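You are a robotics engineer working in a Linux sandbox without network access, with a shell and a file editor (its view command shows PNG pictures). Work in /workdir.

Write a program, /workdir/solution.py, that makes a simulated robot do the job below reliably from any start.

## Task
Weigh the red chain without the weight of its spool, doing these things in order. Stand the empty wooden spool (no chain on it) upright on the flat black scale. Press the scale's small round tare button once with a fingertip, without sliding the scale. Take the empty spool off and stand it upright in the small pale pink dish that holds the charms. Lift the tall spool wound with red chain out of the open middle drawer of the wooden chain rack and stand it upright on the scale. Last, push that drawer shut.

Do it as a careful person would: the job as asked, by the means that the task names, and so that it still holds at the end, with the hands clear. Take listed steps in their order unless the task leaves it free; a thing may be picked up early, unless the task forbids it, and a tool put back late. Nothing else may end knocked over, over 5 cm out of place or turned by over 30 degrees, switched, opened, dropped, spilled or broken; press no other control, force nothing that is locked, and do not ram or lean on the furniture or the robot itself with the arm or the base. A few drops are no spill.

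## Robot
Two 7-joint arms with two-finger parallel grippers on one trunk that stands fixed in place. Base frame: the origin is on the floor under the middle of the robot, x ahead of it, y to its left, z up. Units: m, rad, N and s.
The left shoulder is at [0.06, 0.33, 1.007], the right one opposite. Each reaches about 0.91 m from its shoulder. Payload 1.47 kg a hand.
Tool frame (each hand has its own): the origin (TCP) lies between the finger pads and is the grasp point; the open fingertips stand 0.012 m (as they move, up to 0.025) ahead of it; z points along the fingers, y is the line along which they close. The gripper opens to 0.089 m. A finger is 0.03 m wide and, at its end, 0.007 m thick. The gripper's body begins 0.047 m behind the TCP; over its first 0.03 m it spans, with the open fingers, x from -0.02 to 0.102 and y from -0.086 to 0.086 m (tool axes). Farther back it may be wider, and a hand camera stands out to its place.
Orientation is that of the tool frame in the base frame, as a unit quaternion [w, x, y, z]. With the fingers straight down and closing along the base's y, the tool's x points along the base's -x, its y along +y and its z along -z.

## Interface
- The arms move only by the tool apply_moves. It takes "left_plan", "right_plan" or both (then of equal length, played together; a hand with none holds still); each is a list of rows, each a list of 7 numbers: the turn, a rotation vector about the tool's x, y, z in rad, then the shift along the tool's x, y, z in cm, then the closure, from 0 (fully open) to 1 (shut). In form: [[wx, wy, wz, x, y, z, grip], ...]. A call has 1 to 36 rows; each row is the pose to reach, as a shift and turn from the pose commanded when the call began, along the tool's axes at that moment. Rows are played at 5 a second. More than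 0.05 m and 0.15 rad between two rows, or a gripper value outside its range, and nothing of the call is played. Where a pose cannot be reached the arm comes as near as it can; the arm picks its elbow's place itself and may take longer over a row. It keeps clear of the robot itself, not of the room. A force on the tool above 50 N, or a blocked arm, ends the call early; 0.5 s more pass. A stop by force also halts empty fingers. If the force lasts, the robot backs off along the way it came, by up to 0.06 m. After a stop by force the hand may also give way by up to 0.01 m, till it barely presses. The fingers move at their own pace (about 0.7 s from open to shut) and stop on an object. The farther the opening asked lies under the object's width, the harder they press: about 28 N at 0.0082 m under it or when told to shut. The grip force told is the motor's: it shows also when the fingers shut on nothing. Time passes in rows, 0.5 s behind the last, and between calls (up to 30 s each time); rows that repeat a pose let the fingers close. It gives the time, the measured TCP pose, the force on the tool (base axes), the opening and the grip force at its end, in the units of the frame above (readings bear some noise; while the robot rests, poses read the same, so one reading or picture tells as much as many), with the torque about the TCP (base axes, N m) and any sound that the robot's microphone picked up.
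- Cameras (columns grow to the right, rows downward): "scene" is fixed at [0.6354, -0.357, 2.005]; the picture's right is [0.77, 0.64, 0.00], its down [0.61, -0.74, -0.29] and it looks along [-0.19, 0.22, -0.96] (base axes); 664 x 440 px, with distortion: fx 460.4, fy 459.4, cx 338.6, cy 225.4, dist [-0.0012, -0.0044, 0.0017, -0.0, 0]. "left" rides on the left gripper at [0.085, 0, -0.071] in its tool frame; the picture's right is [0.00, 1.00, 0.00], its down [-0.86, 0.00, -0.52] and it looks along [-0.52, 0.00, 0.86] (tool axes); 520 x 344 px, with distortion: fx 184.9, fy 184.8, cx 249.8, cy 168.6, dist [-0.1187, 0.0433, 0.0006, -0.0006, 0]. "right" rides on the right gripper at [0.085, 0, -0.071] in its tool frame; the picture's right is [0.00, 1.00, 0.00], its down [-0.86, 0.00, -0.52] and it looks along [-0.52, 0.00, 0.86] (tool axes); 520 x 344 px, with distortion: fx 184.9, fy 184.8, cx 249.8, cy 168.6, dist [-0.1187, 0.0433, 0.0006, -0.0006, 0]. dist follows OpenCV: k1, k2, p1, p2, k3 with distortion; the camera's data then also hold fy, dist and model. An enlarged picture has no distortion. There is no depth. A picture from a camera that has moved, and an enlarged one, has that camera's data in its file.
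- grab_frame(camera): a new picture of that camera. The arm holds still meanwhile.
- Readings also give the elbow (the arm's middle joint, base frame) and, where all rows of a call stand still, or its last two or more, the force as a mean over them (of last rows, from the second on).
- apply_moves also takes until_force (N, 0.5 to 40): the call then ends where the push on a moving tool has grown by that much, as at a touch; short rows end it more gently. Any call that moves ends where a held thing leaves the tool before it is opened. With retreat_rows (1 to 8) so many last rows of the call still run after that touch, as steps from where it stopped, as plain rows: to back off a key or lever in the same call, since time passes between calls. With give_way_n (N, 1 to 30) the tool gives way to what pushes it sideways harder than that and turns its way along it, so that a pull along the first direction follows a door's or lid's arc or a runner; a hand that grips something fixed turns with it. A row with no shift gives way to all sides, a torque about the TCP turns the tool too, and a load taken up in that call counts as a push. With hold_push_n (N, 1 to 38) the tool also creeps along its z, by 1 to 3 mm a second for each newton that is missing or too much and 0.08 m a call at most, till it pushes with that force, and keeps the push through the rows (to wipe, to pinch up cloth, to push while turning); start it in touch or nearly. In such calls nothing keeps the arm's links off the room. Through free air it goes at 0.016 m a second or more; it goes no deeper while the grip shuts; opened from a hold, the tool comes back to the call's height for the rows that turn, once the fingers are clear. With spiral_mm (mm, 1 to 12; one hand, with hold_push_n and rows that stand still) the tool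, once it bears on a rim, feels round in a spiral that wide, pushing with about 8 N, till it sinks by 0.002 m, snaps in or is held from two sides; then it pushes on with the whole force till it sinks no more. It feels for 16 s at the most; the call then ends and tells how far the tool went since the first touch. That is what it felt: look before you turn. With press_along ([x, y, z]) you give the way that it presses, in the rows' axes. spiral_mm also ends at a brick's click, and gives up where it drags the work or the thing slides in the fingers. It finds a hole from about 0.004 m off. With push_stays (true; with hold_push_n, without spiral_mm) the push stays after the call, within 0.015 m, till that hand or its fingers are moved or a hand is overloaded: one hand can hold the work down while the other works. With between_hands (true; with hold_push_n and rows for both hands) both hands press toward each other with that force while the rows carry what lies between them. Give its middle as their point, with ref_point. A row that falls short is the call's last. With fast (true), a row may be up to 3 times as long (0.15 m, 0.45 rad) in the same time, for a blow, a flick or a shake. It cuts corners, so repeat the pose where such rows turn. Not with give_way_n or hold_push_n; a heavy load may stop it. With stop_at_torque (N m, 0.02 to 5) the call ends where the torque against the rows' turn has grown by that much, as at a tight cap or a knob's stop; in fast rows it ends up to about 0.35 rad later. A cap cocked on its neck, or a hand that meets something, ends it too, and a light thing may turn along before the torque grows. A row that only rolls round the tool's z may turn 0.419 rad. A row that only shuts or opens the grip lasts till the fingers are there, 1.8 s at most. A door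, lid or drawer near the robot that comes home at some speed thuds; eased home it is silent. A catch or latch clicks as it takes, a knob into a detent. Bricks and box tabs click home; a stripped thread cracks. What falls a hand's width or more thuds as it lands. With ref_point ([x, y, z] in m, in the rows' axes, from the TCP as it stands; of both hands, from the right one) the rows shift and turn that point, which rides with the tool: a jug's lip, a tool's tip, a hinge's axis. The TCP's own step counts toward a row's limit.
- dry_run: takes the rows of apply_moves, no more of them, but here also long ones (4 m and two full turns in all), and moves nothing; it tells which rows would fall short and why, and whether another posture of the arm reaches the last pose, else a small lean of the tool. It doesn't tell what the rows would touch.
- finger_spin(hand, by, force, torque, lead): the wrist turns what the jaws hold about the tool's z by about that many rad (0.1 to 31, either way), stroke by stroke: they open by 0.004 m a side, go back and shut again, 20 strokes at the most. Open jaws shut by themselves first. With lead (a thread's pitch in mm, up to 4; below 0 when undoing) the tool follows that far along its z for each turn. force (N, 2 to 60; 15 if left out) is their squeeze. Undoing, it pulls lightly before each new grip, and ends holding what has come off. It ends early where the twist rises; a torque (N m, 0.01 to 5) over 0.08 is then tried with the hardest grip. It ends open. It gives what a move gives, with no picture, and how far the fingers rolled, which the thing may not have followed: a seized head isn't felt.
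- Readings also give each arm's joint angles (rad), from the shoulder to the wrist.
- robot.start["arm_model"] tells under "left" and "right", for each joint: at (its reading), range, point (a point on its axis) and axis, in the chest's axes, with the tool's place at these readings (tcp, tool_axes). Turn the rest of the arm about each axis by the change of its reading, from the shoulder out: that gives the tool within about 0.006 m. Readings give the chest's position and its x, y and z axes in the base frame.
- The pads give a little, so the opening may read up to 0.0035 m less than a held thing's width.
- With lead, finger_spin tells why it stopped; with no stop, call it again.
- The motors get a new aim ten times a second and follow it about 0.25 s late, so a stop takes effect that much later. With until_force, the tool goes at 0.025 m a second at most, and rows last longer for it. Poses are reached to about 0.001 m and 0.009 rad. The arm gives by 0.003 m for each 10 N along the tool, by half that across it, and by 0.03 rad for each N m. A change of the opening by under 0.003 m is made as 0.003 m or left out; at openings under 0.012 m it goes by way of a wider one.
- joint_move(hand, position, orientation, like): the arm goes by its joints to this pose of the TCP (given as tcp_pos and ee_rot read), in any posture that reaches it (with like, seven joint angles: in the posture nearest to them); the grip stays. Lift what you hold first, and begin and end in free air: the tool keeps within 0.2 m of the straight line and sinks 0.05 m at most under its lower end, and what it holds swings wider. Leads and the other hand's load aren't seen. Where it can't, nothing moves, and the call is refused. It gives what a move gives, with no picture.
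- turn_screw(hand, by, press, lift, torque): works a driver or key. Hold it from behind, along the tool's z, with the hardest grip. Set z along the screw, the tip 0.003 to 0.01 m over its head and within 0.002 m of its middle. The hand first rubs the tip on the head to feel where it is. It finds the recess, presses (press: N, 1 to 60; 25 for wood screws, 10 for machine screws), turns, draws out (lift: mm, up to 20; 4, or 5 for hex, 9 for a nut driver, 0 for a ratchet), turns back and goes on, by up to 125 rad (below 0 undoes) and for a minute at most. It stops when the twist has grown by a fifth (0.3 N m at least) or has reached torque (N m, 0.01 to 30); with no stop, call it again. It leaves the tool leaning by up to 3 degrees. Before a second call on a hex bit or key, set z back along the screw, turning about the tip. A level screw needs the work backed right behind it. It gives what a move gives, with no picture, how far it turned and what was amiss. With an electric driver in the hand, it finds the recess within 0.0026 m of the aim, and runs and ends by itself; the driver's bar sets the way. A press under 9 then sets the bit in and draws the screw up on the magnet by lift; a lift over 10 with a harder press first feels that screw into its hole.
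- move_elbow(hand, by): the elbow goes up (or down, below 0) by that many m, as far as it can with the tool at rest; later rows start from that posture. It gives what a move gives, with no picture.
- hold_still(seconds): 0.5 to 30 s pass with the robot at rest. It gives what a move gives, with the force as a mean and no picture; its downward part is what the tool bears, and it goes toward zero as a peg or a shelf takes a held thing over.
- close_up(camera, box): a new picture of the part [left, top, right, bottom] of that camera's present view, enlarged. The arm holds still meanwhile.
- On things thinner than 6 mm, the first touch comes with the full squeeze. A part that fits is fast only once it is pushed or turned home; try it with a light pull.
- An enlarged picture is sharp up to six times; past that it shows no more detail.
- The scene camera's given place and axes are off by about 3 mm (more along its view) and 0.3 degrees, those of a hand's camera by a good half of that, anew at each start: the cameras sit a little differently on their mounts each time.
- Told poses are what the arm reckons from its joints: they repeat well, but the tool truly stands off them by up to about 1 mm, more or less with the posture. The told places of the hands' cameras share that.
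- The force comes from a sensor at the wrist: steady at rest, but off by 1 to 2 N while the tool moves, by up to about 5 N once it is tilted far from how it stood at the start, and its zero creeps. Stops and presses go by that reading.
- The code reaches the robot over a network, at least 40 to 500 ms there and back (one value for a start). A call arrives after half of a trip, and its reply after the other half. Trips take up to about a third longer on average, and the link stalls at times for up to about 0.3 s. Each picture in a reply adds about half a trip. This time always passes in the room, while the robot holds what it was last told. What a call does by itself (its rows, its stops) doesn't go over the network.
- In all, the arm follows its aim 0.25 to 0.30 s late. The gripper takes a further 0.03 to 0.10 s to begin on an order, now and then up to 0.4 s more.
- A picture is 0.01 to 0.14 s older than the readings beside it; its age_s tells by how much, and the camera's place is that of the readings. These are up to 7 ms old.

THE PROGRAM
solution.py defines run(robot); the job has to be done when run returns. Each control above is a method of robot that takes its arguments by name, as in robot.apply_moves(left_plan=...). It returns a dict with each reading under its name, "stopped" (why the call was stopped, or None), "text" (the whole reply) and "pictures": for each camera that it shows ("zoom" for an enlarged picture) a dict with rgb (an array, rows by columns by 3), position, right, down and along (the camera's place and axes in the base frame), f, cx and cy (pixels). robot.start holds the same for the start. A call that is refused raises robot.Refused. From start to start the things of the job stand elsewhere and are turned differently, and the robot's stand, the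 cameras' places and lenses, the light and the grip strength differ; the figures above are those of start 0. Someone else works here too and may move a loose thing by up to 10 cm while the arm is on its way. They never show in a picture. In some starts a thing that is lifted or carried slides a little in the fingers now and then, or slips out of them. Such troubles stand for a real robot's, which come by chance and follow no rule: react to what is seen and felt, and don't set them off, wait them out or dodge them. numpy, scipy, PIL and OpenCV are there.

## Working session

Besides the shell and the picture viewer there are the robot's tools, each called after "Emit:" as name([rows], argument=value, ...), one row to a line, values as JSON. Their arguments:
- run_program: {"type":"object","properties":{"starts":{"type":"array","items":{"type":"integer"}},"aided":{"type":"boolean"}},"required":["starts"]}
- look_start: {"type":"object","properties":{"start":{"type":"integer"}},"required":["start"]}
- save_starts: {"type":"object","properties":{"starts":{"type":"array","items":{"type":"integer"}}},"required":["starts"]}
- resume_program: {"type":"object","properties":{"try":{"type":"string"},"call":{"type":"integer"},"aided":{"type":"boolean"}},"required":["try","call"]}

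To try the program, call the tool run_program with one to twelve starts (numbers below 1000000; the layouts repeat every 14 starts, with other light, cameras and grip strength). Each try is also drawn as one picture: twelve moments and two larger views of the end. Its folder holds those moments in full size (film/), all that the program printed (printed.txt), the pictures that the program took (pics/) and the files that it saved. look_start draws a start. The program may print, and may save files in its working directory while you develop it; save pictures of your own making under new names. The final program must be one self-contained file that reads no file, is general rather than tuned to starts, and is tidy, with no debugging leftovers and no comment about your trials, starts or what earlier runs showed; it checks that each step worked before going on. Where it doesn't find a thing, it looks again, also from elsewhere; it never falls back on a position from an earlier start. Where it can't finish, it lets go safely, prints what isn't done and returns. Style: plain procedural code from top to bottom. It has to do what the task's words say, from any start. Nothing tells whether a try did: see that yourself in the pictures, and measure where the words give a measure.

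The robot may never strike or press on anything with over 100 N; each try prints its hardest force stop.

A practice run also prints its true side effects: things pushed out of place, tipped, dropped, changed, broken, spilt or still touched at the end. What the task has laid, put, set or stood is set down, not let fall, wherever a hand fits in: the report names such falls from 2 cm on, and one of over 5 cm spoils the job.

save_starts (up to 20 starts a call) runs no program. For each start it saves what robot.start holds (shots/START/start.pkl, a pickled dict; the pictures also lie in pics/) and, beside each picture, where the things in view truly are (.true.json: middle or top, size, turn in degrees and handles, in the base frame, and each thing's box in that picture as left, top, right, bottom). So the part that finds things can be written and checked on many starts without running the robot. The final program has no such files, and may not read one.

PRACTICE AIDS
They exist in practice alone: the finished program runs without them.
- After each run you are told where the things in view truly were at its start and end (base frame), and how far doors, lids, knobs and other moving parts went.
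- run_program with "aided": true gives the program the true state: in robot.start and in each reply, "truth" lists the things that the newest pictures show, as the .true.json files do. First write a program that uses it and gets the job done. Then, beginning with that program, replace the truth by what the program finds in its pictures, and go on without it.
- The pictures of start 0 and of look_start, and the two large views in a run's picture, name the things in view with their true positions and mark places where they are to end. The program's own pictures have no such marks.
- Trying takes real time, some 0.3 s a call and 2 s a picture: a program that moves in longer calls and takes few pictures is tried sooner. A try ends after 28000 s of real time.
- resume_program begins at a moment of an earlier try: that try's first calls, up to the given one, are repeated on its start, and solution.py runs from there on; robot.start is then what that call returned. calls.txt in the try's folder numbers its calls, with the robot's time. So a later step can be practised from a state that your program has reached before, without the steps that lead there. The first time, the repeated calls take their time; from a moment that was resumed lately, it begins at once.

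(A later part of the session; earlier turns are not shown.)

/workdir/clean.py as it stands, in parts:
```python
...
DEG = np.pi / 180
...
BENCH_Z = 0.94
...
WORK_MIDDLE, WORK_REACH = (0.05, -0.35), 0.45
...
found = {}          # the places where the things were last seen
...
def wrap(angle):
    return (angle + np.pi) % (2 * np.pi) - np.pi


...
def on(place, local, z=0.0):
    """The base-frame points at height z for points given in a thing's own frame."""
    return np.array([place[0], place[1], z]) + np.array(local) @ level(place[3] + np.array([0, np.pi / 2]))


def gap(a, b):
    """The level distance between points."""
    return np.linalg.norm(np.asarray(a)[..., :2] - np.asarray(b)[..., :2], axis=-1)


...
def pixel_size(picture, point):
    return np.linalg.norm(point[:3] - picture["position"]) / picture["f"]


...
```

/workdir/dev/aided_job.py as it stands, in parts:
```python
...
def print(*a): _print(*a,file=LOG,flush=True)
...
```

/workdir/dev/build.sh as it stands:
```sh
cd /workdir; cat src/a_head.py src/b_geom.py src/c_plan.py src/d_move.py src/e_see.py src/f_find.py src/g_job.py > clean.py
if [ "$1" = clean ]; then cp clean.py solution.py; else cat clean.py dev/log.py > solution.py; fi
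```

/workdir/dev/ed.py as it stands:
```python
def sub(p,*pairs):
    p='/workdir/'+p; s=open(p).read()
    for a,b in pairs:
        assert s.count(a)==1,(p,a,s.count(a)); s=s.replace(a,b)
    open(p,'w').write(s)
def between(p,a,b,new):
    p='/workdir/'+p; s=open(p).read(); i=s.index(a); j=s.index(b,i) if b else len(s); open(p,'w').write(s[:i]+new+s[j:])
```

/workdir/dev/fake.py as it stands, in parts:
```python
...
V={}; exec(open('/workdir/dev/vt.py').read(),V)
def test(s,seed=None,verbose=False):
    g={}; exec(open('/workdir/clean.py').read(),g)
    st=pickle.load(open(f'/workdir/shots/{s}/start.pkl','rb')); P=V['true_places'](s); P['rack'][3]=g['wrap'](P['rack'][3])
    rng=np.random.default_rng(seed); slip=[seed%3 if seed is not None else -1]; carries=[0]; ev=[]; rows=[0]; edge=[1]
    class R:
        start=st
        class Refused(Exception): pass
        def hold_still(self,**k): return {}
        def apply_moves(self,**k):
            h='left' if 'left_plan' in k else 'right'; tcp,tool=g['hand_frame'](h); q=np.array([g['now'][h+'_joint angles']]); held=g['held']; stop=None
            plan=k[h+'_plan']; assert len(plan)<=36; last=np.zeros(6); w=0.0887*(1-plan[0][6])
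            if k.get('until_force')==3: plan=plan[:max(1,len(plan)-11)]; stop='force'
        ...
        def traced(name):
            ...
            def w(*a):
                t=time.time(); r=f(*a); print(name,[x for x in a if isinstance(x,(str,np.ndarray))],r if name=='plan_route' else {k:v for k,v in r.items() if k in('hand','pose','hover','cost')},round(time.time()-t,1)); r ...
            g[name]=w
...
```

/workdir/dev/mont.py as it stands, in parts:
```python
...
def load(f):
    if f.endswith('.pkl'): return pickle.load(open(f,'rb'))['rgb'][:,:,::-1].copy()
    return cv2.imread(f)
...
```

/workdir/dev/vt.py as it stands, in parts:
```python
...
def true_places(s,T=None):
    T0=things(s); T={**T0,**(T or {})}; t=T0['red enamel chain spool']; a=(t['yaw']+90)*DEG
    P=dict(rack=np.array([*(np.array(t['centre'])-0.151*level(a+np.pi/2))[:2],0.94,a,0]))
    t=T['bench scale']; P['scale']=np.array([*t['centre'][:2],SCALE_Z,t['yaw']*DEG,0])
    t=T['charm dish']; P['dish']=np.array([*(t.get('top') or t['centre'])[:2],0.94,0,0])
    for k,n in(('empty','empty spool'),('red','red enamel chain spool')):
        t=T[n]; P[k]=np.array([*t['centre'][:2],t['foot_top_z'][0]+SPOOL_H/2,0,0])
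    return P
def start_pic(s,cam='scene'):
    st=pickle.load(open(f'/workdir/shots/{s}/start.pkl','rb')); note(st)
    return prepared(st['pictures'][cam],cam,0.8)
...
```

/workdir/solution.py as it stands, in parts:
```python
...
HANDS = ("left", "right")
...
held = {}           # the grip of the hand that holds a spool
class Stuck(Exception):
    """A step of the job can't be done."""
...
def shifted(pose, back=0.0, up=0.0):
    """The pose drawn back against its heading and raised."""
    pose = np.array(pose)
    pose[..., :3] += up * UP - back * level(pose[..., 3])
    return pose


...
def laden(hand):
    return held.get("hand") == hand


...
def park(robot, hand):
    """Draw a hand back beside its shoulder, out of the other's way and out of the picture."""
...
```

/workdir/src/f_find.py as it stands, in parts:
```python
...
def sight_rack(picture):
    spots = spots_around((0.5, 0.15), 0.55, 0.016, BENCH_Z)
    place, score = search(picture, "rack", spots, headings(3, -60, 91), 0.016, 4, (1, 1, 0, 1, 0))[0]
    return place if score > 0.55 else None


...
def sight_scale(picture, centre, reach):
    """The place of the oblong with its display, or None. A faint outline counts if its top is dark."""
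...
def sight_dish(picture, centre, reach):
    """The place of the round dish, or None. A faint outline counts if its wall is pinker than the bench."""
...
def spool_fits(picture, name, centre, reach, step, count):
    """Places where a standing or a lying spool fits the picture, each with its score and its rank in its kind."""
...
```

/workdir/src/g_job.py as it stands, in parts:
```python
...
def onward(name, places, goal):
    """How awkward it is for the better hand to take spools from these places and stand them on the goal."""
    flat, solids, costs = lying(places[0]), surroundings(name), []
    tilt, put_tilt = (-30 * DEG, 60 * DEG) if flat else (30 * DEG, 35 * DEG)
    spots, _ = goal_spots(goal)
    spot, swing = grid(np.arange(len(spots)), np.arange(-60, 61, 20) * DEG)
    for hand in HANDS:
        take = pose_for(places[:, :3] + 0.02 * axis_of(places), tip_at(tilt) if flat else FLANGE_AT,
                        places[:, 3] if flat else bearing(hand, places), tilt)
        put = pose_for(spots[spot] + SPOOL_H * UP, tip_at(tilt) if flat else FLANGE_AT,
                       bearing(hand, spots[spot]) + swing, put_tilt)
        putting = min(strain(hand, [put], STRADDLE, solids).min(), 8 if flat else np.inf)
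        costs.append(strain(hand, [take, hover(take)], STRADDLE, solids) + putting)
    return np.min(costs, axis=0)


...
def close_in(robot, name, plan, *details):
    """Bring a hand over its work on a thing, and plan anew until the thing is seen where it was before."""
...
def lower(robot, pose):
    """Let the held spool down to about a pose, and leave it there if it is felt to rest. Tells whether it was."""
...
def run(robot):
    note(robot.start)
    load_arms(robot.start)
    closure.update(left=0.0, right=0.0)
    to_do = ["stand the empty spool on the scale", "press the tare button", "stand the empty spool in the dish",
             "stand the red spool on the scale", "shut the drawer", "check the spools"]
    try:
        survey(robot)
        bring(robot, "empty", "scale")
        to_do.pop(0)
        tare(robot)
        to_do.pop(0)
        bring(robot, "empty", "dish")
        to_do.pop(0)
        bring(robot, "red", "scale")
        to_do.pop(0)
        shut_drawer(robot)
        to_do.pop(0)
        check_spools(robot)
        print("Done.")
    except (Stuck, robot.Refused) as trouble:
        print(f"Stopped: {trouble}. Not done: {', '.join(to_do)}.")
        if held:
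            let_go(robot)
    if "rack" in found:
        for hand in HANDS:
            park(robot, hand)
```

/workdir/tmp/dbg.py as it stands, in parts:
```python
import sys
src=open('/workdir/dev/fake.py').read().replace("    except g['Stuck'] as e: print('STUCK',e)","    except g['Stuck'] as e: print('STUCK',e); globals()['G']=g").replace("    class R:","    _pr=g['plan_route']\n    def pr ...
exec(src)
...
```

```bash
cd /workdir && cat > tmp/survey.py <<'EOF'
exec(open('/workdir/dev/vt.py').read())
part=int(sys.argv[1]); S=list(range(int(sys.argv[2]),int(sys.argv[3])))[part::2]
_search=search; SC={}
def search(p,shape,*a):
    r=_search(p,shape,*a); SC[shape]=[x[1] for x in r[:2]]; return r
for s in S:
    p=start_pic(s); T={t['name']:t for t in json.load(open(f'/workdir/shots/{s}/pics/000_scene.true.json'))['things']}; P=true_places(s,T)
    found.clear(); r=sight_rack(p); out=[s,s%14]
    if r is None: print(s,'NO RACK',SC['rack'],flush=True); continue
    found.update(rack=r,drawer=r); c=on(r,WORK_MIDDLE,BENCH_Z)
    sc=sight_scale(p,c,WORK_REACH); d=sight_dish(p,c,WORK_REACH)
    found.update(scale=P['scale'],dish=P['dish'])
    g=sorted(spool_fits(p,'empty',c,WORK_REACH,max(0.002,pixel_size(p,c)),12),key=lambda f:0.2*f[2]-f[1])
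    rank=[k for k,f in enumerate(g) if gap(f[0],P['empty'])<0.025]
    e=lambda a,n:999 if a is None else 1000*gap(a,P[n])
    print(s,s%14,'rack %.2f %.0f %.1f scale %.2f %.0f %.0f dish %.2f %.0f spool'%(SC['rack'][0],e(r,'rack'),wrap(r[3]-P['rack'][3])/DEG,SC['scale'][0],e(sc,'scale'),999 if sc is None else wrap(sc[3]-P['scale'][3])/DEG,SC['dish'][0],e(d,'dish')),rank[0] if rank else 99,'%.2f'%(g[rank[0]][1] if rank else 0),flush=True)
EOF
export OMP_NUM_THREADS=1; (timeout 570 python3 tmp/survey.py 0 1000 1100 > tmp/s0.txt &  timeout 570 python3 tmp/survey.py 1 1000 1100 > tmp/s1.txt; wait); cat tmp/s0.txt tmp/s1.txt | sort -n > tmp/s.txt; wc -l tmp/s.txt; awk '$3!="rack" || $4<0.68 || $5>20 || $6>1.5 || $6<-1.5 || $8<0.75 || $9>15 || $10>3 || $10<-3 || $12<0.56 || $13>17 || $15>1 || $16<0.5' tmp/s.txt
```

```text
100 tmp/s.txt
1000 6 rack 0.76 4 0.3 scale 0.93 1 0 dish 0.61 2 spool 2 0.56
1007 13 rack 0.82 4 0.1 scale 0.91 8 0 dish 0.67 7 spool 2 0.54
1009 1 rack 0.78 3 -0.1 scale 0.93 3 0 dish 0.74 5 spool 2 0.53
1010 2 rack 0.67 3 0.5 scale 0.85 2 -1 dish 0.77 3 spool 0 0.56
1014 6 rack 0.75 7 0.1 scale 0.95 6 -0 dish 0.64 8 spool 3 0.66
1030 8 rack 0.69 1 0.3 scale 0.85 3 -0 dish 0.53 5 spool 4 0.57
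1031 9 rack 0.79 3 0.5 scale 0.92 2 0 dish 0.74 2 spool 0 0.49
1035 13 rack 0.74 7 0.2 scale 0.89 5 -0 dish 0.69 5 spool 2 0.47
1037 1 rack 0.76 6 -0.1 scale 0.91 10 0 dish 0.66 9 spool 2 0.51
1039 3 rack 0.69 10 0.3 scale 0.93 12 -0 dish 0.63 12 spool 4 0.52
1044 8 rack 0.68 4 0.1 scale 0.88 3 0 dish 0.72 2 spool 0 0.49
1048 12 rack 0.76 3 0.0 scale 0.94 6 -0 dish 0.71 6 spool 2 0.48
1054 4 rack 0.71 8 0.3 scale 0.91 8 1 dish 0.63 7 spool 1 0.49
1056 6 rack 0.78 4 0.5 scale 0.96 2 0 dish 0.68 6 spool 2 0.54
1061 11 rack 0.78 14 -0.3 scale 0.93 11 0 dish 0.72 11 spool 4 0.49
1062 12 rack 0.80 8 -0.1 scale 0.93 8 -1 dish 0.74 12 spool 4 0.49
1065 1 rack 0.72 2 0.4 scale 0.94 4 1 dish 0.73 2 spool 2 0.51
1068 4 rack 0.77 6 -0.2 scale 0.87 7 0 dish 0.75 6 spool 4 0.41
1072 8 rack 0.72 7 -0.1 scale 0.91 10 -0 dish 0.53 8 spool 2 0.56
1075 11 rack 0.82 10 0.0 scale 0.95 8 0 dish 0.69 9 spool 2 0.53
1078 0 rack 0.64 11 0.5 scale 0.83 12 -0 dish 0.77 11 spool 0 0.65
1079 1 rack 0.76 8 0.4 scale 0.93 10 1 dish 0.68 7 spool 2 0.50
1081 3 rack 0.72 4 -0.2 scale 0.85 5 -1 dish 0.63 5 spool 3 0.50
1091 13 rack 0.82 1 -0.1 scale 0.91 3 -0 dish 0.73 4 spool 2 0.52
1099 7 rack 0.73 3 0.0 scale 0.71 2 0 dish 0.79 2 spool 0 0.58
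```

```bash
cd /workdir && cat > tmp/e4.py <<'EOF'
from ed import sub, between
sub('src/g_job.py',
('''    if "rack" in found:
        for hand in HANDS:
            park(robot, hand)
''','''    for hand in HANDS:
        if "rack" in found and not laden(hand):
            park(robot, hand)
'''))
EOF
PYTHONPATH=dev python3 tmp/e4.py && sh dev/build.sh && cat >> solution.py <<'EOF'

# harness: give up while a spool is held
_put=put
def put(robot,goal):
    if held['name']!=WHICH[0]: return _put(robot,goal)
    rest=close_in(robot,goal,plan_rest,goal)
    print('lowered in the air:',lower(robot,shifted(rest['pose'],0,0.03)),'held',bool(held))
    raise Stuck('test')
WHICH=['empty']
_run3=run
def run(robot):
    WHICH[0]='red' if robot.start['truth'] and [t for t in robot.start['truth'] if t['name']=='empty spool'][0]['centre'][0]>0.6 else 'empty'
    _run3(robot)
EOF
```

```text
(no output)
```

Emit:
run_program(starts=[200,201], aided=true)

```text
start 200: the program ran to its end; ended at 200 s after 85 calls; force stops 0; side effects: none; picture: runs/029_start200/film.png
truly, at the start (base frame, m): empty spool middle [0.712, -0.081, 0.962], turned -15.0 degrees; bench scale pan top [0.6, 0.328, 0.958], turned -132.0 degrees; bench scale tare button middle [0.486, 0.356, 0.959], slid to -0.0 (shut 0.0, open 0.002); charm dish top [0.637, 0.053, 0.944], turned 133.0 degrees; red enamel chain spool middle [0.385, 0.529, 1.109], turned -45.0 degrees; middle chain drawer middle [0.326, 0.552, 1.106], slid to 0.125 (shut 0.0, open 0.125); bench scale middle [0.587, 0.34, 0.949], turned -132.0 degrees; red enamel chain middle [0.343, 0.477, 1.125]; blue enamel chain middle [0.356, 0.463, 1.124]; rainbow enamel chain middle [0.329, 0.491, 1.127]; green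 bead chain middle [0.37, 0.449, 1.123]; pink bead chain middle [0.384, 0.435, 1.124]; gold paperclip chain middle [0.314, 0.506, 1.127]; turquoise bead chain middle [0.398, 0.422, 1.125]; green enamel chain middle [0.301, 0.519, 1.126]; garnet bead chain middle [0.412, 0.407, 1.124]
truly, at the end (base frame, m): empty spool middle [0.637, 0.054, 0.968], turned 2.0 degrees; bench scale pan top [0.6, 0.328, 0.958], turned -132.0 degrees; bench scale tare button middle [0.486, 0.356, 0.959], slid to -0.0 (shut 0.0, open 0.002); charm dish top [0.637, 0.053, 0.944], turned 133.0 degrees; red enamel chain spool middle [0.708, 0.247, 0.969], turned -98.0 degrees; middle chain drawer middle [0.326, 0.552, 1.106], slid to 0.125 (shut 0.0, open 0.125); bench scale middle [0.587, 0.34, 0.949], turned -132.0 degrees; green enamel chain spool middle [0.336, 0.578, 1.102], turned -45.0 degrees; gold rolo chain spool middle [0.309, 0.602, 1.102], turned -45.0 degrees; small bag of jump rings middle [0.326, 0.608, 1.111], turned 76.0 degrees; gold heart chain middle [0.412, 0.633, 1.244]; gold disc chain middle [0.425, 0.62, 1.248]; long oval chain middle [0.438, 0.607, 1.245]; gold paperclip chain spool middle [0.371, 0.589, 1.102], turned -45.0 degrees; gold twist chain middle [0.398, 0.648, 1.246]; gold cable chain spool middle [0.286, 0.627, 1.102], turned -45.0 degrees
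truly, parts that move: bench scale tare button slides from 0 (shut) to 2 (open) mm: -0 at the start, -0 to -0 on the way, -0 at the end; middle chain drawer slides from 0 (shut) to 125 (open) mm: 125 at the start, 125 to 125 on the way, 125 at the end
lowered in the air: False held True
Stopped: test. Not done: stand the red spool on the scale, shut the drawer, check the spools.

start 201: the program ran to its end; ended at 76 s after 33 calls; force stops 0; side effects: none; picture: runs/029_start201/film.png
truly, at the start (base frame, m): empty spool middle [0.499, -0.332, 0.962], turned 133.0 degrees; bench scale pan top [0.765, -0.054, 0.958], turned -36.0 degrees; bench scale tare button middle [0.747, -0.17, 0.959], slid to -0.0 (shut 0.0, open 0.002); charm dish top [0.804, -0.286, 0.944], turned -26.0 degrees; red enamel chain spool middle [0.596, 0.252, 1.109], turned -90.0 degrees; middle chain drawer middle [0.571, 0.309, 1.106], slid to 0.125 (shut 0.0, open 0.125); bench scale middle [0.754, -0.068, 0.949], turned -36.0 degrees; green bead chain middle [0.529, 0.205, 1.123]; blue enamel chain middle [0.529, 0.225, 1.124]; red enamel chain middle [0.53, 0.245, 1.125]; rainbow enamel chain middle [0.53, 0.265, 1.127]; green enamel chain middle [0.53, 0.304, 1.126]; gold figaro chain middle [0.53, 0.323, 1.125]; gold rolo chain middle [0.53, 0.343, 1.124]; gold wheat chain middle [0.53, 0.365, 1.127]; gold cable chain middle [0.53, 0.383, 1.126]
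truly, at the end (base frame, m): empty spool middle [0.638, -0.289, 0.962], turned 117.0 degrees; bench scale pan top [0.765, -0.054, 0.958], turned -36.0 degrees; bench scale tare button middle [0.747, -0.17, 0.959], slid to -0.0 (shut 0.0, open 0.002); charm dish top [0.804, -0.286, 0.944], turned -26.0 degrees; red enamel chain spool middle [0.596, 0.252, 1.109], turned -90.0 degrees; middle chain drawer middle [0.571, 0.309, 1.106], slid to 0.125 (shut 0.0, open 0.125); bench scale middle [0.754, -0.068, 0.949], turned -36.0 degrees; double gold curb chain middle [0.53, 0.464, 1.128]; gold ring chain middle [0.53, 0.403, 1.125]; rainbow enamel chain middle [0.53, 0.265, 1.127]; gold cable chain spool middle [0.596, 0.391, 1.102], turned -90.0 degrees; red enamel chain middle [0.53, 0.245, 1.125]; gold rolo chain spool middle [0.595, 0.357, 1.102], turned -90.0 degrees; posy of silk roses middle [0.613, 0.651, 1.121], turned -90.0 degrees; blue enamel chain middle [0.529, 0.225, 1.124]; small bag of jump rings middle [0.61, 0.35, 1.111], turned 30.0 degrees
truly, parts that move: bench scale tare button slides from 0 (shut) to 2 (open) mm: -0 at the start, -0 to -0 on the way, -0 at the end; middle chain drawer slides from 0 (shut) to 125 (open) mm: 125 at the start, 125 to 125 on the way, 125 at the end
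lowered in the air: False held True
Stopped: test. Not done: stand the empty spool on the scale, press the tare button, stand the empty spool in the dish, stand the red spool on the scale, shut the drawer, check the spools.
```

```bash
cd /workdir && sh dev/build.sh && python3 - <<'EOF'
s=open('/workdir/dev/fake.py').read()
if 'mix=None' not in s:
    s=s.replace("def test(s,seed=None,verbose=False):","def test(s,seed=None,verbose=False,mix=None):")
    s=s.replace("    rng=np.random.default_rng(seed);","    if mix is not None: P=mix\n    rng=np.random.default_rng(seed);")
    open('/workdir/dev/fake.py','w').write(s)
EOF
cat > dev/mix.py <<'EOF'
# mix.py PART N : the planner on layouts mixed from two known ones
import sys; sys.path.insert(0,'/workdir/dev')
from fake import *
L=[V['true_places'](s) for s in range(14)]
level,on,gap,wrap=V['level'],V['on'],V['gap'],V['wrap']
SH=np.array([[0.06,0.33],[0.06,-0.33]])
def far(P):
    pts=[P['empty'],P['dish'],on(P['scale'],V['PAN_AT']),on(P['scale'],V['BUTTON_AT'])]
    return [min(gap(p,s) for s in SH) for p in pts]
LIM=np.max([far(P) for P in L],axis=0)
def make(k):
    rng=np.random.default_rng(k)
    while True:
        i=rng.integers(14); P={n:v.copy() for n,v in L[i].items()}; P['rack'][3]=wrap(P['rack'][3])
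        d=np.array([*(rng.integers(-1,2,2)*0.05*(rng.random(2)<0.4)),0]); P['rack'][:3]+=d; P['red'][:3]+=d
        if min(gap(P['red'],s) for s in SH)>max(min(gap(Q['red'],s) for s in SH) for Q in L) or P['red'][0]<0.38 or (P['rack'][3]<0.3 and P['red'][0]<0.54): continue
        j=rng.integers(14); Q=L[j]
        for n in('scale','dish','empty'):
            loc=(Q[n][:3]-Q['rack'][:3])@level(Q['rack'][3]+np.array([0,np.pi/2])).T
            P[n]=np.array([*on(P['rack'],loc,Q[n][2]),Q[n][3]-Q['rack'][3]+P['rack'][3],0])
        if j!=i and np.all(np.array(far(P))<=max(LIM)+0.01): return i,j,P
if __name__=='__main__':
    if sys.argv[1]=='-v': i,j,P=make(int(sys.argv[2])); print(P,far(P)); test(i,verbose=True,mix=P); sys.exit()
    print('lim',LIM)
    for k in range(int(sys.argv[1]),int(sys.argv[2]),2):
        i,j,P=make(k); print('k',k,'j',j,np.round(P['rack'][[0,1,3]],2),np.round(far(P),2),end=' '); test(i,mix=P)
EOF
cd tmp; export OMP_NUM_THREADS=1; (python3 ../dev/mix.py 0 120 > m0.txt 2>&1 &  python3 ../dev/mix.py 1 120 > m1.txt 2>&1; wait); cat m0.txt m1.txt | grep -c Done; cat m0.txt m1.txt | grep -v 'Done' | cut -c1-220
```

```text
Still running in the background as job /tmp/bash_jobs.1000/13355740854f (pid 10101).
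```

```bash
cd /workdir/tmp && cat /tmp/bash_jobs.1000/13355740854f/stdout; echo; cat m0.txt m1.txt | grep -E 'SHORT|ASSERT|>.b|edge -' | cut -c1-200
```

```text
109
lim [0.784 0.816 0.77  0.762]
k 4 j 7 [0.53 0.44 0.79] [0.72 0.79 0.7  0.66] 10 None l:e48>Us l:e48>Ud Stopped: no hand can bring the red spool to the scale. Not done: stand | rows 330 edge 0.030 cpu 7
k 28 j 12 [0.49 0.3  0.79] [0.72 0.66 0.78 0.66] 9 None l:e48>Us Stopped: the tare button is out of reach. Not done: press the tare but | rows 178 edge 0.092 cpu 5
k 54 j 5 [0.6 0.2 0. ] [0.45 0.76 0.76 0.74] 7 None l:e48>Us r:e48>Ud Stopped: the left hand finds no free way. Not done: stand the red spoo l:r39>Ub | rows 483 edge -0.019 cpu 11
k 60 j 0 [ 0.65 -0.05  0.  ] [0.49 0.69 0.69 0.8 ] 2 None r:e48>Us r:e48>Ud Stopped: no hand can bring the red spool to the scale. Not done: stand | rows 331 edge 0.090 cpu 8
k 94 j 11 [0.6  0.05 0.  ] [0.43 0.72 0.64 0.76] 0 None l:e48>Us r:e48>Ud SHORT SHORT SHORT Stopped: the left hand finds no free way. Not done: stand the red spoo l:r39>Ub | rows 520 edge 0.055 cpu 12
lim [0.784 0.816 0.77  0.762]
k 19 j 12 [0.53 0.46 0.79] [0.81 0.71 0.81 0.7 ] 8 None l:e48>Us l:e48>Ud Stopped: the left hand finds no free way. Not done: stand the red spoo l:r39>Ub | rows 451 edge 0.041 cpu 14
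k 47 j 10 [ 0.65 -0.1   0.  ] [0.57 0.47 0.65 0.6 ] 1 None r:e48>Us r:e48>Ud Stopped: no hand can bring the red spool to the scale. Not done: stand | rows 367 edge 0.023 cpu 8
k 65 j 7 [ 0.65 -0.05  0.  ] [0.49 0.67 0.79 0.69] 2 None r:e48>Us r:e48>Ud Stopped: no hand can bring the red spool to the scale. Not done: stand | rows 343 edge 0.075 cpu 8
k 81 j 2 [0.6 0.  0. ] [0.43 0.57 0.6  0.64] 0 None l:e48>Us r:e48>Ud SHORT SHORT SHORT SHORT SHORT SHORT Stopped: the left hand finds no free way. Not done: stand the red spoo l:r39>Ud | rows 472 edge 0.029 cpu 11
k 83 j 0 [0.53 0.39 0.79] [0.75 0.78 0.65 0.69] 10 None l:e48>Us Stopped: the tare button is out of reach. Not done: press the tare but | rows 165 edge 0.074 cpu 4
k 101 j 12 [0.53 0.46 0.79] [0.81 0.71 0.81 0.7 ] 8 None l:e48>Us l:e48>Ud Stopped: the left hand finds no free way. Not done: stand the red spoo l:r39>Ub | rows 451 edge 0.041 cpu 17

k 8 j 5 [ 0.65 -0.05  0.  ] [0.51 0.8  0.77 0.74] 13 None r:e48>Us r:e48>Ud l:r39>Ub r:r48>Us Done. | rows 678 edge 0.032 cpu 15
k 12 j 9 [ 0.65 -0.05  0.  ] [0.44 0.57 0.7  0.7 ] 13 None r:e48>Us r:e48>Ud l:r39>Ub r:r48>Us Done. | rows 664 edge 0.032 cpu 15
k 24 j 7 [0.6 0.1 0. ] [0.42 0.61 0.79 0.68] 5 None r:e48>Us r:e48>Ud l:r39>Ub r:r48>Us Done. | rows 658 edge 0.060 cpu 18
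k 34 j 12 [0.55 0.   0.  ] [0.4  0.35 0.68 0.65] 0 None r:e48>Us r:e48>Ud l:r39>Ub r:r48>Us Done. | rows 666 edge 0.049 cpu 15
k 38 j 0 [ 0.65 -0.1   0.  ] [0.5  0.7  0.68 0.79] 1 None r:e48>Us r:e48>Ud l:r39>Ub r:r48>Us Done. | rows 671 edge 0.032 cpu 14
k 42 j 6 [ 0.65 -0.1   0.  ] [0.51 0.79 0.73 0.66] 1 None r:e48>Us r:e48>Ud l:r39>Ub r:r48>Us Done. | rows 693 edge 0.032 cpu 14
k 54 j 5 [0.6 0.2 0. ] [0.45 0.76 0.76 0.74] 7 None l:e48>Us r:e48>Ud Stopped: the left hand finds no free way. Not done: stand the red spoo l:r39>Ub | rows 483 edge -0.019 cpu 11
k 74 j 7 [ 0.65 -0.1   0.  ] [0.5  0.67 0.78 0.68] 1 None r:e48>Us r:e48>Ud l:r39>Ub r:r48>Us Done. | rows 687 edge 0.057 cpu 15
k 78 j 12 [0.53 0.39 0.79] [0.78 0.73 0.81 0.7 ] 10 None l:e48>Us l:e48>Ud l:r39>Ub l:r48>Us Done. | rows 607 edge 0.043 cpu 16
k 84 j 12 [0.49 0.35 0.79] [0.74 0.68 0.77 0.66] 9 None l:e48>Us l:e48>Ud l:r39>Ub l:r48>Us Done. | rows 611 edge 0.044 cpu 15
k 94 j 11 [0.6  0.05 0.  ] [0.43 0.72 0.64 0.76] 0 None l:e48>Us r:e48>Ud SHORT SHORT SHORT Stopped: the left hand finds no free way. Not done: stand the red spoo l:r39>Ub | rows 520 edge 0.055 cpu 12
k 114 j 1 [ 0.7  -0.05  0.  ] [0.54 0.66 0.76 0.77] 2 None r:e48>Us r:e48>Ud l:r39>Ub r:r48>Us Done. | rows 696 edge 0.057 cpu 16
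k 116 j 12 [0.6 0.2 0. ] [0.4  0.41 0.77 0.75] 3 None r:e48>Us r:e48>Ud l:r39>Ub r:r48>Us Done. | rows 652 edge 0.039 cpu 17
k 5 j 5 [ 0.65 -0.1   0.  ] [0.53 0.81 0.76 0.74] 13 None r:e48>Us r:e48>Ud l:r39>Ub r:r48>Us Done. | rows 686 edge 0.032 cpu 14
k 7 j 12 [0.65 0.   0.  ] [0.49 0.45 0.78 0.75] 13 None r:e48>Us r:e48>Ud l:r39>Ub r:r48>Us Done. | rows 675 edge 0.041 cpu 14
k 11 j 6 [ 0.65 -0.05  0.  ] [0.49 0.78 0.74 0.66] 1 None r:e48>Us r:e48>Ud l:r39>Ub r:r48>Us Done. | rows 675 edge 0.032 cpu 15
k 19 j 12 [0.53 0.46 0.79] [0.81 0.71 0.81 0.7 ] 8 None l:e48>Us l:e48>Ud Stopped: the left hand finds no free way. Not done: stand the red spoo l:r39>Ub | rows 451 edge 0.041 cpu 14
k 29 j 7 [ 0.65 -0.05  0.  ] [0.49 0.67 0.79 0.69] 13 None r:e48>Us r:e48>Ud l:r39>Ub r:r48>Us Done. | rows 686 edge 0.032 cpu 16
k 35 j 6 [ 0.65 -0.1   0.  ] [0.51 0.79 0.73 0.66] 1 None r:e48>Us r:e48>Ud l:r39>Ub r:r48>Us Done. | rows 693 edge 0.032 cpu 14
k 39 j 7 [ 0.65 -0.1   0.  ] [0.5  0.67 0.78 0.68] 13 None r:e48>Us r:e48>Ud l:r39>Ub r:r48>Us Done. | rows 679 edge 0.032 cpu 14
k 67 j 12 [0.6 0.2 0. ] [0.4  0.41 0.77 0.75] 6 None r:e48>Us r:e48>Ud l:r39>Ub r:r48>Us Done. | rows 639 edge 0.056 cpu 17
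k 69 j 7 [0.6 0.  0. ] [0.43 0.61 0.75 0.65] 0 None r:e48>Us r:e48>Ud l:r39>Ub r:r48>Us Done. | rows 657 edge 0.035 cpu 16
k 71 j 7 [ 0.65 -0.05  0.  ] [0.49 0.67 0.79 0.69] 13 None r:e48>Us r:e48>Ud l:r39>Ub r:r48>Us Done. | rows 686 edge 0.032 cpu 17
k 77 j 7 [0.65 0.   0.  ] [0.48 0.66 0.8  0.69] 0 None r:e48>Us r:e48>Ud l:r39>Ub r:r48>Us Done. | rows 686 edge 0.060 cpu 16
k 81 j 2 [0.6 0.  0. ] [0.43 0.57 0.6  0.64] 0 None l:e48>Us r:e48>Ud SHORT SHORT SHORT SHORT SHORT SHORT Stopped: the left hand finds no free way. Not done: stand the red spoo l:r39>Ud | rows 472 edg
k 91 j 12 [0.53 0.39 0.79] [0.78 0.73 0.81 0.7 ] 10 None l:e48>Us l:e48>Ud l:r39>Ub l:r48>Us Done. | rows 607 edge 0.043 cpu 17
k 93 j 7 [ 0.65 -0.05  0.  ] [0.49 0.67 0.79 0.69] 13 None r:e48>Us r:e48>Ud l:r39>Ub r:r48>Us Done. | rows 686 edge 0.032 cpu 18
k 95 j 12 [0.65 0.2  0.  ] [0.45 0.46 0.82 0.79] 6 None r:e48>Us r:e48>Ud l:r39>Ub r:r48>Us Done. | rows 667 edge 0.055 cpu 18
k 97 j 6 [ 0.65 -0.1   0.  ] [0.51 0.79 0.73 0.66] 1 None r:e48>Us r:e48>Ud l:r39>Ub r:r48>Us Done. | rows 693 edge 0.032 cpu 18
k 99 j 7 [ 0.65 -0.05  0.  ] [0.49 0.67 0.79 0.69] 13 None r:e48>Us r:e48>Ud l:r39>Ub r:r48>Us Done. | rows 686 edge 0.032 cpu 19
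k 101 j 12 [0.53 0.46 0.79] [0.81 0.71 0.81 0.7 ] 8 None l:e48>Us l:e48>Ud Stopped: the left hand finds no free way. Not done: stand the red spoo l:r39>Ub | rows 451 edge 0.041 cpu 17
k 107 j 6 [ 0.65 -0.1   0.  ] [0.51 0.79 0.73 0.66] 1 None r:e48>Us r:e48>Ud l:r39>Ub r:r48>Us Done. | rows 693 edge 0.032 cpu 16
k 115 j 1 [0.6 0.  0. ] [0.43 0.55 0.67 0.66] 0 None r:e48>Us r:e48>Ud l:r39>Ub r:r48>Us Done. | rows 653 edge 0.035 cpu 16
```

```bash
cd /workdir/tmp && cat > ../dev/mixdbg.py <<'EOF'
import sys; sys.path.insert(0,'/workdir/dev')
from mix import *
import pickle
def setup(k):
    i,j,P=make(k); g={}; exec(open('/workdir/clean.py').read(),g)
    st=pickle.load(open(f'/workdir/shots/{i}/start.pkl','rb')); g['note'](st); g['load_arms'](st); g['kept']['bench']=V['start_pic'](i)
    g['found'].update({n:v.copy() for n,v in P.items()},drawer=P['rack'].copy()); return g,P
def loc(P,p): return np.round((np.array(p)[:3]-P['rack'][:3])@level(P['rack'][3]+np.array([0,np.pi/2])).T,3)
EOF
cat > t1.py <<'EOF'
exec(open('/workdir/dev/mixdbg.py').read())
for s,P in enumerate(L): print(s,np.round(P['rack'][[0,1,3]],2),'scale',loc(P,P['scale']),'button',loc(P,on(P['scale'],V['BUTTON_AT'])),'dish',loc(P,P['dish']),'empty',loc(P,P['empty']),np.round(far(P),2),'red',[round(float(gap(P['red'],x)),2) for x in SH])
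for k in (4,60,47,65):
    g,P=setup(k); G=type('G',(),g); g['found']['empty'][:2]=P['dish'][:2]
    print('k',k,'scale',loc(P,P['scale']),np.round(P['scale'],2),'red',np.round(P['red'][:2],2))
    for h in g['HANDS']:
        way=g['off_peg'](P['red'][:3]-0.0215*g['UP']); q,r=g['easy_posture'](h,way); gr=g['grips'](h,'red')
        print('  ',h,r.astype(int),np.round(q[:,3],2),len(gr),[bool(g['goal_rest'](x,'scale')) for x in gr],[bool(g['bench_rest'](x,'scale')) for x in gr])
EOF
OMP_NUM_THREADS=1 python3 t1.py
```

```text
0 [0.6 0.  0. ] scale [ 0.107 -0.163] button [ 0.192 -0.106] dish [ 0.105 -0.331] empty [-0.119 -0.415] [0.43 0.64 0.65 0.76] red [0.56, 0.72]
1 [ 0.65 -0.1   0.  ] scale [ 0.119 -0.278] button [ 0.126 -0.38 ] dish [-0.036 -0.554] empty [-0.16  -0.544] [0.53 0.64 0.71 0.73] red [0.65, 0.7]
2 [ 0.7  -0.05  0.  ] scale [ 0.022 -0.127] button [ 0.092 -0.202] dish [ 0.036 -0.384] empty [-0.106 -0.372] [0.54 0.68 0.68 0.73] red [0.68, 0.77]
3 [0.6 0.2 0. ] scale [ 0.016 -0.162] button [ 0.11 -0.12] dish [ 0.261 -0.357] empty [-0.099 -0.537] [0.44 0.82 0.61 0.69] red [0.54, 0.87]
4 [0.49 0.42 0.79] scale [ 0.009 -0.125] button [-0.051 -0.043] dish [-0.158 -0.364] empty [-0.2   -0.512] [0.7  0.64 0.54 0.43] red [0.38, 0.92]
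5 [0.6 0.1 0. ] scale [ 0.158 -0.169] button [ 0.153 -0.271] dish [ 0.208 -0.387] empty [-0.097 -0.433] [0.44 0.75 0.76 0.71] red [0.54, 0.79]
6 [0.65 0.25 0.  ] scale [ 0.12  -0.139] button [ 0.072 -0.23 ] dish [ 0.188 -0.376] empty [-0.158 -0.516] [0.43 0.8  0.75 0.73] red [0.59, 0.94]
7 [0.6 0.2 0. ] scale [ 0.169 -0.116] button [ 0.093 -0.185] dish [ 0.074 -0.371] empty [-0.115 -0.399] [0.44 0.63 0.76 0.7 ] red [0.54, 0.87]
8 [0.53 0.46 0.79] scale [ 0.003 -0.119] button [ 0.065 -0.201] dish [ 0.153 -0.321] empty [-0.124 -0.445] [0.75 0.8  0.54 0.66] red [0.43, 0.96]
9 [0.49 0.35 0.79] scale [ 0.101 -0.179] button [ 0.114 -0.281] dish [-0.072 -0.528] empty [-0.165 -0.394] [0.66 0.8  0.62 0.72] red [0.35, 0.85]
10 [0.53 0.39 0.79] scale [ 0.056 -0.123] button [-0.013 -0.046] dish [-0.163 -0.428] empty [-0.053 -0.427] [0.78 0.72 0.61 0.49] red [0.4, 0.9]
11 [ 0.55 -0.05  0.  ] scale [ 0.076 -0.144] button [ 0.165 -0.093] dish [ 0.188 -0.381] empty [-0.106 -0.421] [0.4  0.68 0.56 0.68] red [0.54, 0.65]
12 [0.6 0.2 0. ] scale [ 0.195 -0.269] button [ 0.144 -0.18 ] dish [-0.147 -0.411] empty [-0.135 -0.52 ] [0.4  0.41 0.77 0.75] red [0.54, 0.87]
13 [ 0.65 -0.05  0.  ] scale [ 0.092 -0.14 ] button [ 0.122 -0.238] dish [ 0.042 -0.359] empty [-0.183 -0.392] [0.42 0.63 0.7  0.71] red [0.63, 0.73]
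k 4 scale [ 0.169 -0.116] [ 0.73  0.47  0.96 -0.63  0.  ] red [0.42 0.54]
   left [1 1 1 1 1 1] [2.12 2.04 2.06 2.08 2.11 2.23] 1 [False] [False]
   right [0 0 0 0 0 0] [0.6  0.59 0.59 0.58 0.54 0.58] 0 [] []
k 60 scale [ 0.107 -0.163] [ 0.75 -0.21  0.96  1.59  0.  ] red [0.65 0.1 ]
   left [1 1 1 1 1 1] [1.3  1.2  1.27 1.35 1.45 1.77] 1 [False] [False]
   right [0 0 0 0 0 1] [0.61 0.66 0.66 0.62 0.52 1.1 ] 0 [] []
k 47 scale [ 0.056 -0.123] [ 0.7  -0.22  0.96 -2.98  0.  ] red [0.65 0.05]
   left [1 1 1 1 1 1] [1.15 1.04 1.12 1.21 1.32 1.66] 1 [False] [False]
   right [0 0 0 0 1 1] [0.4  0.58 0.45 0.61 0.86 1.34] 0 [] []
k 65 scale [ 0.169 -0.116] [ 0.82 -0.16  0.96 -1.41  0.  ] red [0.65 0.1 ]
   left [1 1 1 1 1 1] [1.3  1.2  1.27 1.35 1.45 1.77] 1 [False] [False]
   right [0 0 0 0 0 1] [0.61 0.66 0.66 0.62 0.52 1.1 ] 0 [] []
```

```bash
cd /workdir && for d in runs/023_* runs/022_start209 runs/022_start210 runs/022_start211; do s=${d##*start}; echo "$((s%14)) $(grep -E 'plan_rest' $d/log.txt | awk '{print $4,$5, ($0~/False/?"halt":"")}' | uniq | tr -d "[]'(," | tr '\n' '|')"; done | sort -n | uniq; cd tmp; for k in 54 19 94; do OMP_NUM_THREADS=1 python3 ../dev/mix.py -v $k 2>&1 | cut -c1-230 | grep -A7 "plan_grip \['red'" | tail -8; echo; done
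```

```text
0 scale right |dish right |scale left |
1 scale right |dish right |scale left halt|scale right |
2 scale right |dish right |scale left |
3 scale right |dish right |scale left |
4 scale left |dish left |scale left |
5 scale right |dish right |scale left |
6 scale left |dish right |scale left |
7 scale left |dish left |scale left |
8 scale left |dish left |scale left |
9 scale left |dish left |scale left |
10 scale left |dish left |scale left |
11 scale right |dish right |scale right |
12 scale right |dish right |scale left halt|scale right |
13 scale right |dish right |scale left halt|scale right |
plan_grip ['red', 'scale'] {'hand': 'left', 'cost': np.float64(0.7155719252277166), 'hover': array([0.479, 0.352, 1.253, 0.   , 0.733])} 0.1
plan_rest ['scale'] {'hand': 'left', 'cost': np.float64(2.3985622689662693), 'pose': array([ 0.734,  0.047,  1.01 , -0.398,  0.436]), 'hover': array([ 0.693,  0.064,  1.039, -0.398,  0.436])} 0.1
plan_route ['left', array([ 0.693,  0.064,  1.039, -0.398,  0.436])] None 1.4
plan_route ['left', array([0.608, 0.112, 1.038, 0.317, 0.349])] [[0.502 0.035 1.15  0.344 0.525]
 [0.59  0.04  1.093 0.212 0.589]
 [0.608 0.112 1.038 0.317 0.349]] 1.5
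plan_route ['left', array([0.281, 0.485, 1.247, 0.611, 0.436])] [[0.475 0.162 1.127 0.204 0.428]
 [0.44  0.377 1.23  0.439 0.475]

plan_grip ['red', 'scale'] {'hand': 'left', 'cost': np.float64(0.4674373012150279), 'hover': array([0.337, 0.482, 1.253, 0.785, 0.733])} 0.1
plan_rest ['scale'] {'hand': 'left', 'cost': np.float64(4.3307246028600055), 'pose': array([0.834, 0.391, 1.011, 0.429, 0.524]), 'hover': array([0.793, 0.373, 1.04 , 0.429, 0.524])} 0.1
plan_route ['left', array([0.793, 0.373, 1.04 , 0.429, 0.524])] None 2.0
plan_route ['left', array([0.62 , 0.408, 1.038, 1.182, 0.349])] [[0.611 0.399 1.145 0.901 0.536]
 [0.617 0.404 1.105 1.05  0.489]
 [0.62  0.408 1.038 1.182 0.349]] 1.4
plan_route ['left', array([0.281, 0.485, 1.247, 0.611, 0.436])] [[0.475 0.535 1.424 0.91  0.747]
 [0.429 0.501 1.336 0.643 0.387]

plan_grip ['red', 'scale'] {'hand': 'left', 'cost': np.float64(0.3318579633129207), 'hover': array([0.479, 0.202, 1.253, 0.   , 0.733])} 0.1
SHORT left [ 0.592 -0.018  1.209  0.     0.559] [[ 3.044 -0.51  -1.894  1.148 -0.959  1.476  0.972]]
SHORT left [ 0.592 -0.034  1.209  0.     0.559] [[ 3.044 -0.56  -1.878  1.091 -1.026  1.523  0.993]]
SHORT left [ 0.592 -0.034  1.209  0.     0.559] [[ 3.044 -0.581 -1.838  1.086 -1.062  1.542  1.001]]
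plan_rest ['scale'] {'hand': 'left', 'cost': np.float64(1.086879361936579), 'pose': array([ 0.643, -0.103,  1.01 , -0.289,  0.436]), 'hover': array([ 0.6  , -0.09 ,  1.039, -0.289,  0.436])} 0.1
plan_route ['left', array([ 0.6  , -0.09 ,  1.039, -0.289,  0.436])] None 0.7
plan_route ['left', array([ 0.43 , -0.361,  1.04 , -1.08 ,  0.524])] None 0.7
plan_route ['left', array([0.281, 0.485, 1.247, 0.611, 0.175])] [[ 0.475 -0.025  1.15   0.241  0.242]
```

```bash
cd /workdir/tmp && cat > t2.py <<'EOF'
exec(open('/workdir/dev/mixdbg.py').read())
import glob
Q=[]
for f in glob.glob('/workdir/runs/02[23]_*/x_*_[lr]*t.pkl'):
    p=pickle.load(open(f,'rb')); Q.append(p['state'][f.split('_')[-1][:-4]+'_joint angles'])
print('real q',np.percentile(Q,[0,2,50,98,100],axis=0).round(2))
for k in (60,47,65):
    g,P=setup(k); g['found']['empty'][:2]=P['dish'][:2]; print(np.round(g['arms']['left']['range'].T,2)) if k==60 else 0
    gr=g['grips']('left','red')[0]; spots,fees=g['bench_spots']('red')
    poses,h,c=g['rests'](gr,spots,fees,True); ok=np.isfinite(c)
    print('k',k,'best90 usable',ok.sum())
    alls=g['spots_around'](on(P['rack'],g['WORK_MIDDLE']),0.4,0.02,0.94); free=g['distance'](alls+0.01*g['UP'],g['standing_about']('red')); m=g['inland'](alls)
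    sel=(free>0.02)&(m>0.02)&(g['ground'](alls)==0.94)&(gap(alls,SH[0])<0.85); alls=alls[sel]
    poses,h,c=g['rests'](gr,alls,np.zeros(len(alls)),True); ok=np.isfinite(c)
    pl=g['carried'](gr,poses[ok]); u=np.unique(np.round([loc(P,x) for x in pl],2),axis=0); print(len(alls),'reachable',len(u),u.tolist()[:20])
    print('  dist to left shoulder',np.round(np.sort(gap(alls,SH[0]))[:8],2),'pan',gap(on(P['scale'],g['PAN_AT']),SH[0]).round(2))
for k in (28,83):
    g,P=setup(k); g['found']['empty'][:3]=on(P['scale'],g['PAN_AT'],0.979); DEG=g['DEG']
    button=on(P['scale'],g['BUTTON_AT'],g['BUTTON_Z']); print('k',k,loc(P,button),[gap(button,s).round(2) for s in SH])
    sw,ti=g['grid'](np.arange(-120,121,20)*DEG,np.arange(0,81,10)*DEG)
    for h in g['HANDS']:
        poses=g['pose_for'](button,g['FINGERTIP'],g['bearing'](h,button)+sw,ti)
        c=g['strain'](h,[g['shifted'](poses,0,0.004)],0.0,g['surroundings']()); c2=g['strain'](h,[g['hover'](poses)],0.0887,g['surroundings']())
        print('  ',h,[(int(round(a/DEG)),int(round(b/DEG))) for a,b,x in zip(sw,ti,c+c2) if np.isfinite(x)],np.isfinite(c).sum())
EOF
OMP_NUM_THREADS=1 python3 t2.py
```

```text
real q [[-1.3  -1.22 -1.06  0.97 -1.09  0.42 -1.73]
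 [-0.71 -1.05 -0.76  1.01 -0.94  0.52 -1.52]
 [ 0.22  0.3   0.02  1.59 -0.21  0.9   0.34]
 [ 1.06  0.79  0.93  2.5   0.65  1.52  1.86]
 [ 1.31  0.88  1.13  2.64  1.18  1.57  2.02]]
[[-3.05 -2.02 -3.05 -0.05 -3.05 -1.66 -3.05]
 [ 3.05  2.06  3.05  3.16  3.05  3.11  3.05]]
k 60 best90 usable 0
56 reachable 17 [[-0.05, -0.21], [-0.05, -0.19], [-0.05, -0.17], [-0.05, -0.15], [-0.05, -0.13], [-0.05, -0.11], [-0.05, -0.09], [-0.05, -0.07], [-0.05, -0.05], [-0.03, -0.19], [-0.03, -0.17], [-0.03, -0.15], [-0.03, -0.13], [-0.03, -0.11], [-0.03, -0.09], [-0.03, -0.07], [-0.03, -0.05]]
  dist to left shoulder [0.64 0.65 0.66 0.66 0.67 0.67 0.68 0.69] pan 0.87
k 47 best90 usable 0
10 reachable 2 [[-0.05, -0.15], [-0.05, -0.13]]
  dist to left shoulder [0.67 0.68 0.68 0.7  0.77 0.79 0.8  0.82] pan 0.86
k 65 best90 usable 0
68 reachable 27 [[-0.05, -0.21], [-0.05, -0.19], [-0.05, -0.17], [-0.05, -0.15], [-0.05, -0.13], [-0.05, -0.11], [-0.05, -0.09], [-0.05, -0.07], [-0.05, -0.05], [-0.03, -0.19], [-0.03, -0.17], [-0.03, -0.15], [-0.03, -0.13], [-0.03, -0.11], [-0.03, -0.09], [-0.03, -0.07], [-0.03, -0.05], [-0.01, -0.17], [-0.01, -0.15], [-0.01, -0.13]]
  dist to left shoulder [0.64 0.65 0.66 0.66 0.67 0.67 0.68 0.69] pan 0.92
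k 28 [ 0.144 -0.18 ] [np.float64(0.66), np.float64(0.9)]
   left [(60, 60), (60, 70), (80, 50), (80, 60), (80, 70)] 5
   right [(-20, 60), (-20, 70), (0, 60), (20, 60), (20, 70)] 5
k 83 [ 0.192 -0.106] [np.float64(0.69), np.float64(1.03)]
   left [] 0
   right [] 0
```

```bash
cd /workdir/tmp && python3 - <<'EOF'
s=open('/workdir/dev/fake.py').read()
s=s.replace("""r if name=='plan_route' else""","""(r is not None,'from q',g['now'][a[0]+'_joint angles'] and np.round(g['now'][a[0]+'_joint angles'],2)) if name=='plan_route' else""")
open('/workdir/dev/fake.py','w').write(s)
EOF
OMP_NUM_THREADS=1 python3 ../dev/mix.py -v 94 2>&1 | grep -E "left" | grep -v SHORT | uniq | cut -c1-190 | sed 's/np.float64//'
```

```text
plan_grip ['empty', 'scale'] {'hand': 'left', 'cost': (2.0458954772650766), 'hover': array([ 0.482, -0.342,  1.042, -1.282,  0.698])} 0.7
plan_route ['left', array([ 0.482, -0.342,  1.042, -1.282,  0.698])] (True, 'from q', array([ 0.56, -0.09,  0.21,  1.14,  0.02,  2.09, -2.36])) 0.5
plan_grip ['empty', 'scale'] {'hand': 'left', 'cost': (1.5984334827533309), 'hover': array([ 0.482, -0.342,  1.042, -1.282,  0.698])} 0.6
plan_rest ['scale'] {'hand': 'left', 'cost': (0.6612297743476038), 'pose': array([ 0.655, -0.092,  1.   ,  0.08 ,  0.698]), 'hover': array([ 0.61 , -0.096,  1.029,  0.08 ,  0.698])
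plan_route ['left', array([ 0.61 , -0.096,  1.029,  0.08 ,  0.698])] (True, 'from q', array([ 0.96,  0.88,  0.04,  0.85,  0.24,  0.75, -0.43])) 1.1
plan_rest ['scale'] {'hand': 'left', 'cost': (0.6612297743476038), 'pose': array([ 0.655, -0.092,  1.   ,  0.08 ,  0.698]), 'hover': array([ 0.61 , -0.096,  1.029,  0.08 ,  0.698])
plan_route ['left', array([0.281, 0.485, 1.247, 0.611, 0.175])] (True, 'from q', array([ 1.37,  0.59, -0.83,  1.41, -0.09,  0.8 ,  0.87])) 0.4
plan_route ['left', array([0.479, 0.221, 1.253, 0.   , 0.733])] (True, 'from q', array([ 1.14, -1.05, -0.44,  1.72, -0.75,  2.27,  0.98])) 0.6
plan_grip ['red', 'scale'] {'hand': 'left', 'cost': (0.33268084658105235), 'hover': array([0.479, 0.202, 1.253, 0.   , 0.733])} 0.1
plan_route ['left', array([0.479, 0.202, 1.253, 0.   , 0.733])] (True, 'from q', array([ 1.53, -0.83, -0.58,  1.98, -1.03,  1.44,  0.93])) 0.5
plan_grip ['red', 'scale'] {'hand': 'left', 'cost': (0.3318579633129207), 'hover': array([0.479, 0.202, 1.253, 0.   , 0.733])} 0.1
plan_rest ['scale'] {'hand': 'left', 'cost': (1.086879361936579), 'pose': array([ 0.643, -0.103,  1.01 , -0.289,  0.436]), 'hover': array([ 0.6  , -0.09 ,  1.039, -0.289,  0.436])}
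plan_route ['left', array([ 0.6  , -0.09 ,  1.039, -0.289,  0.436])] (False, 'from q', array([ 3.04, -0.58, -1.84,  1.09, -1.06,  1.54,  1.  ])) 0.8
plan_route ['left', array([ 0.43 , -0.361,  1.04 , -1.08 ,  0.524])] (False, 'from q', array([ 3.04, -0.58, -1.84,  1.09, -1.06,  1.54,  1.  ])) 0.7
plan_route ['left', array([0.281, 0.485, 1.247, 0.611, 0.175])] (True, 'from q', array([ 2.7 , -0.54, -1.74,  1.7 , -1.09,  1.17,  1.29])) 0.5
```

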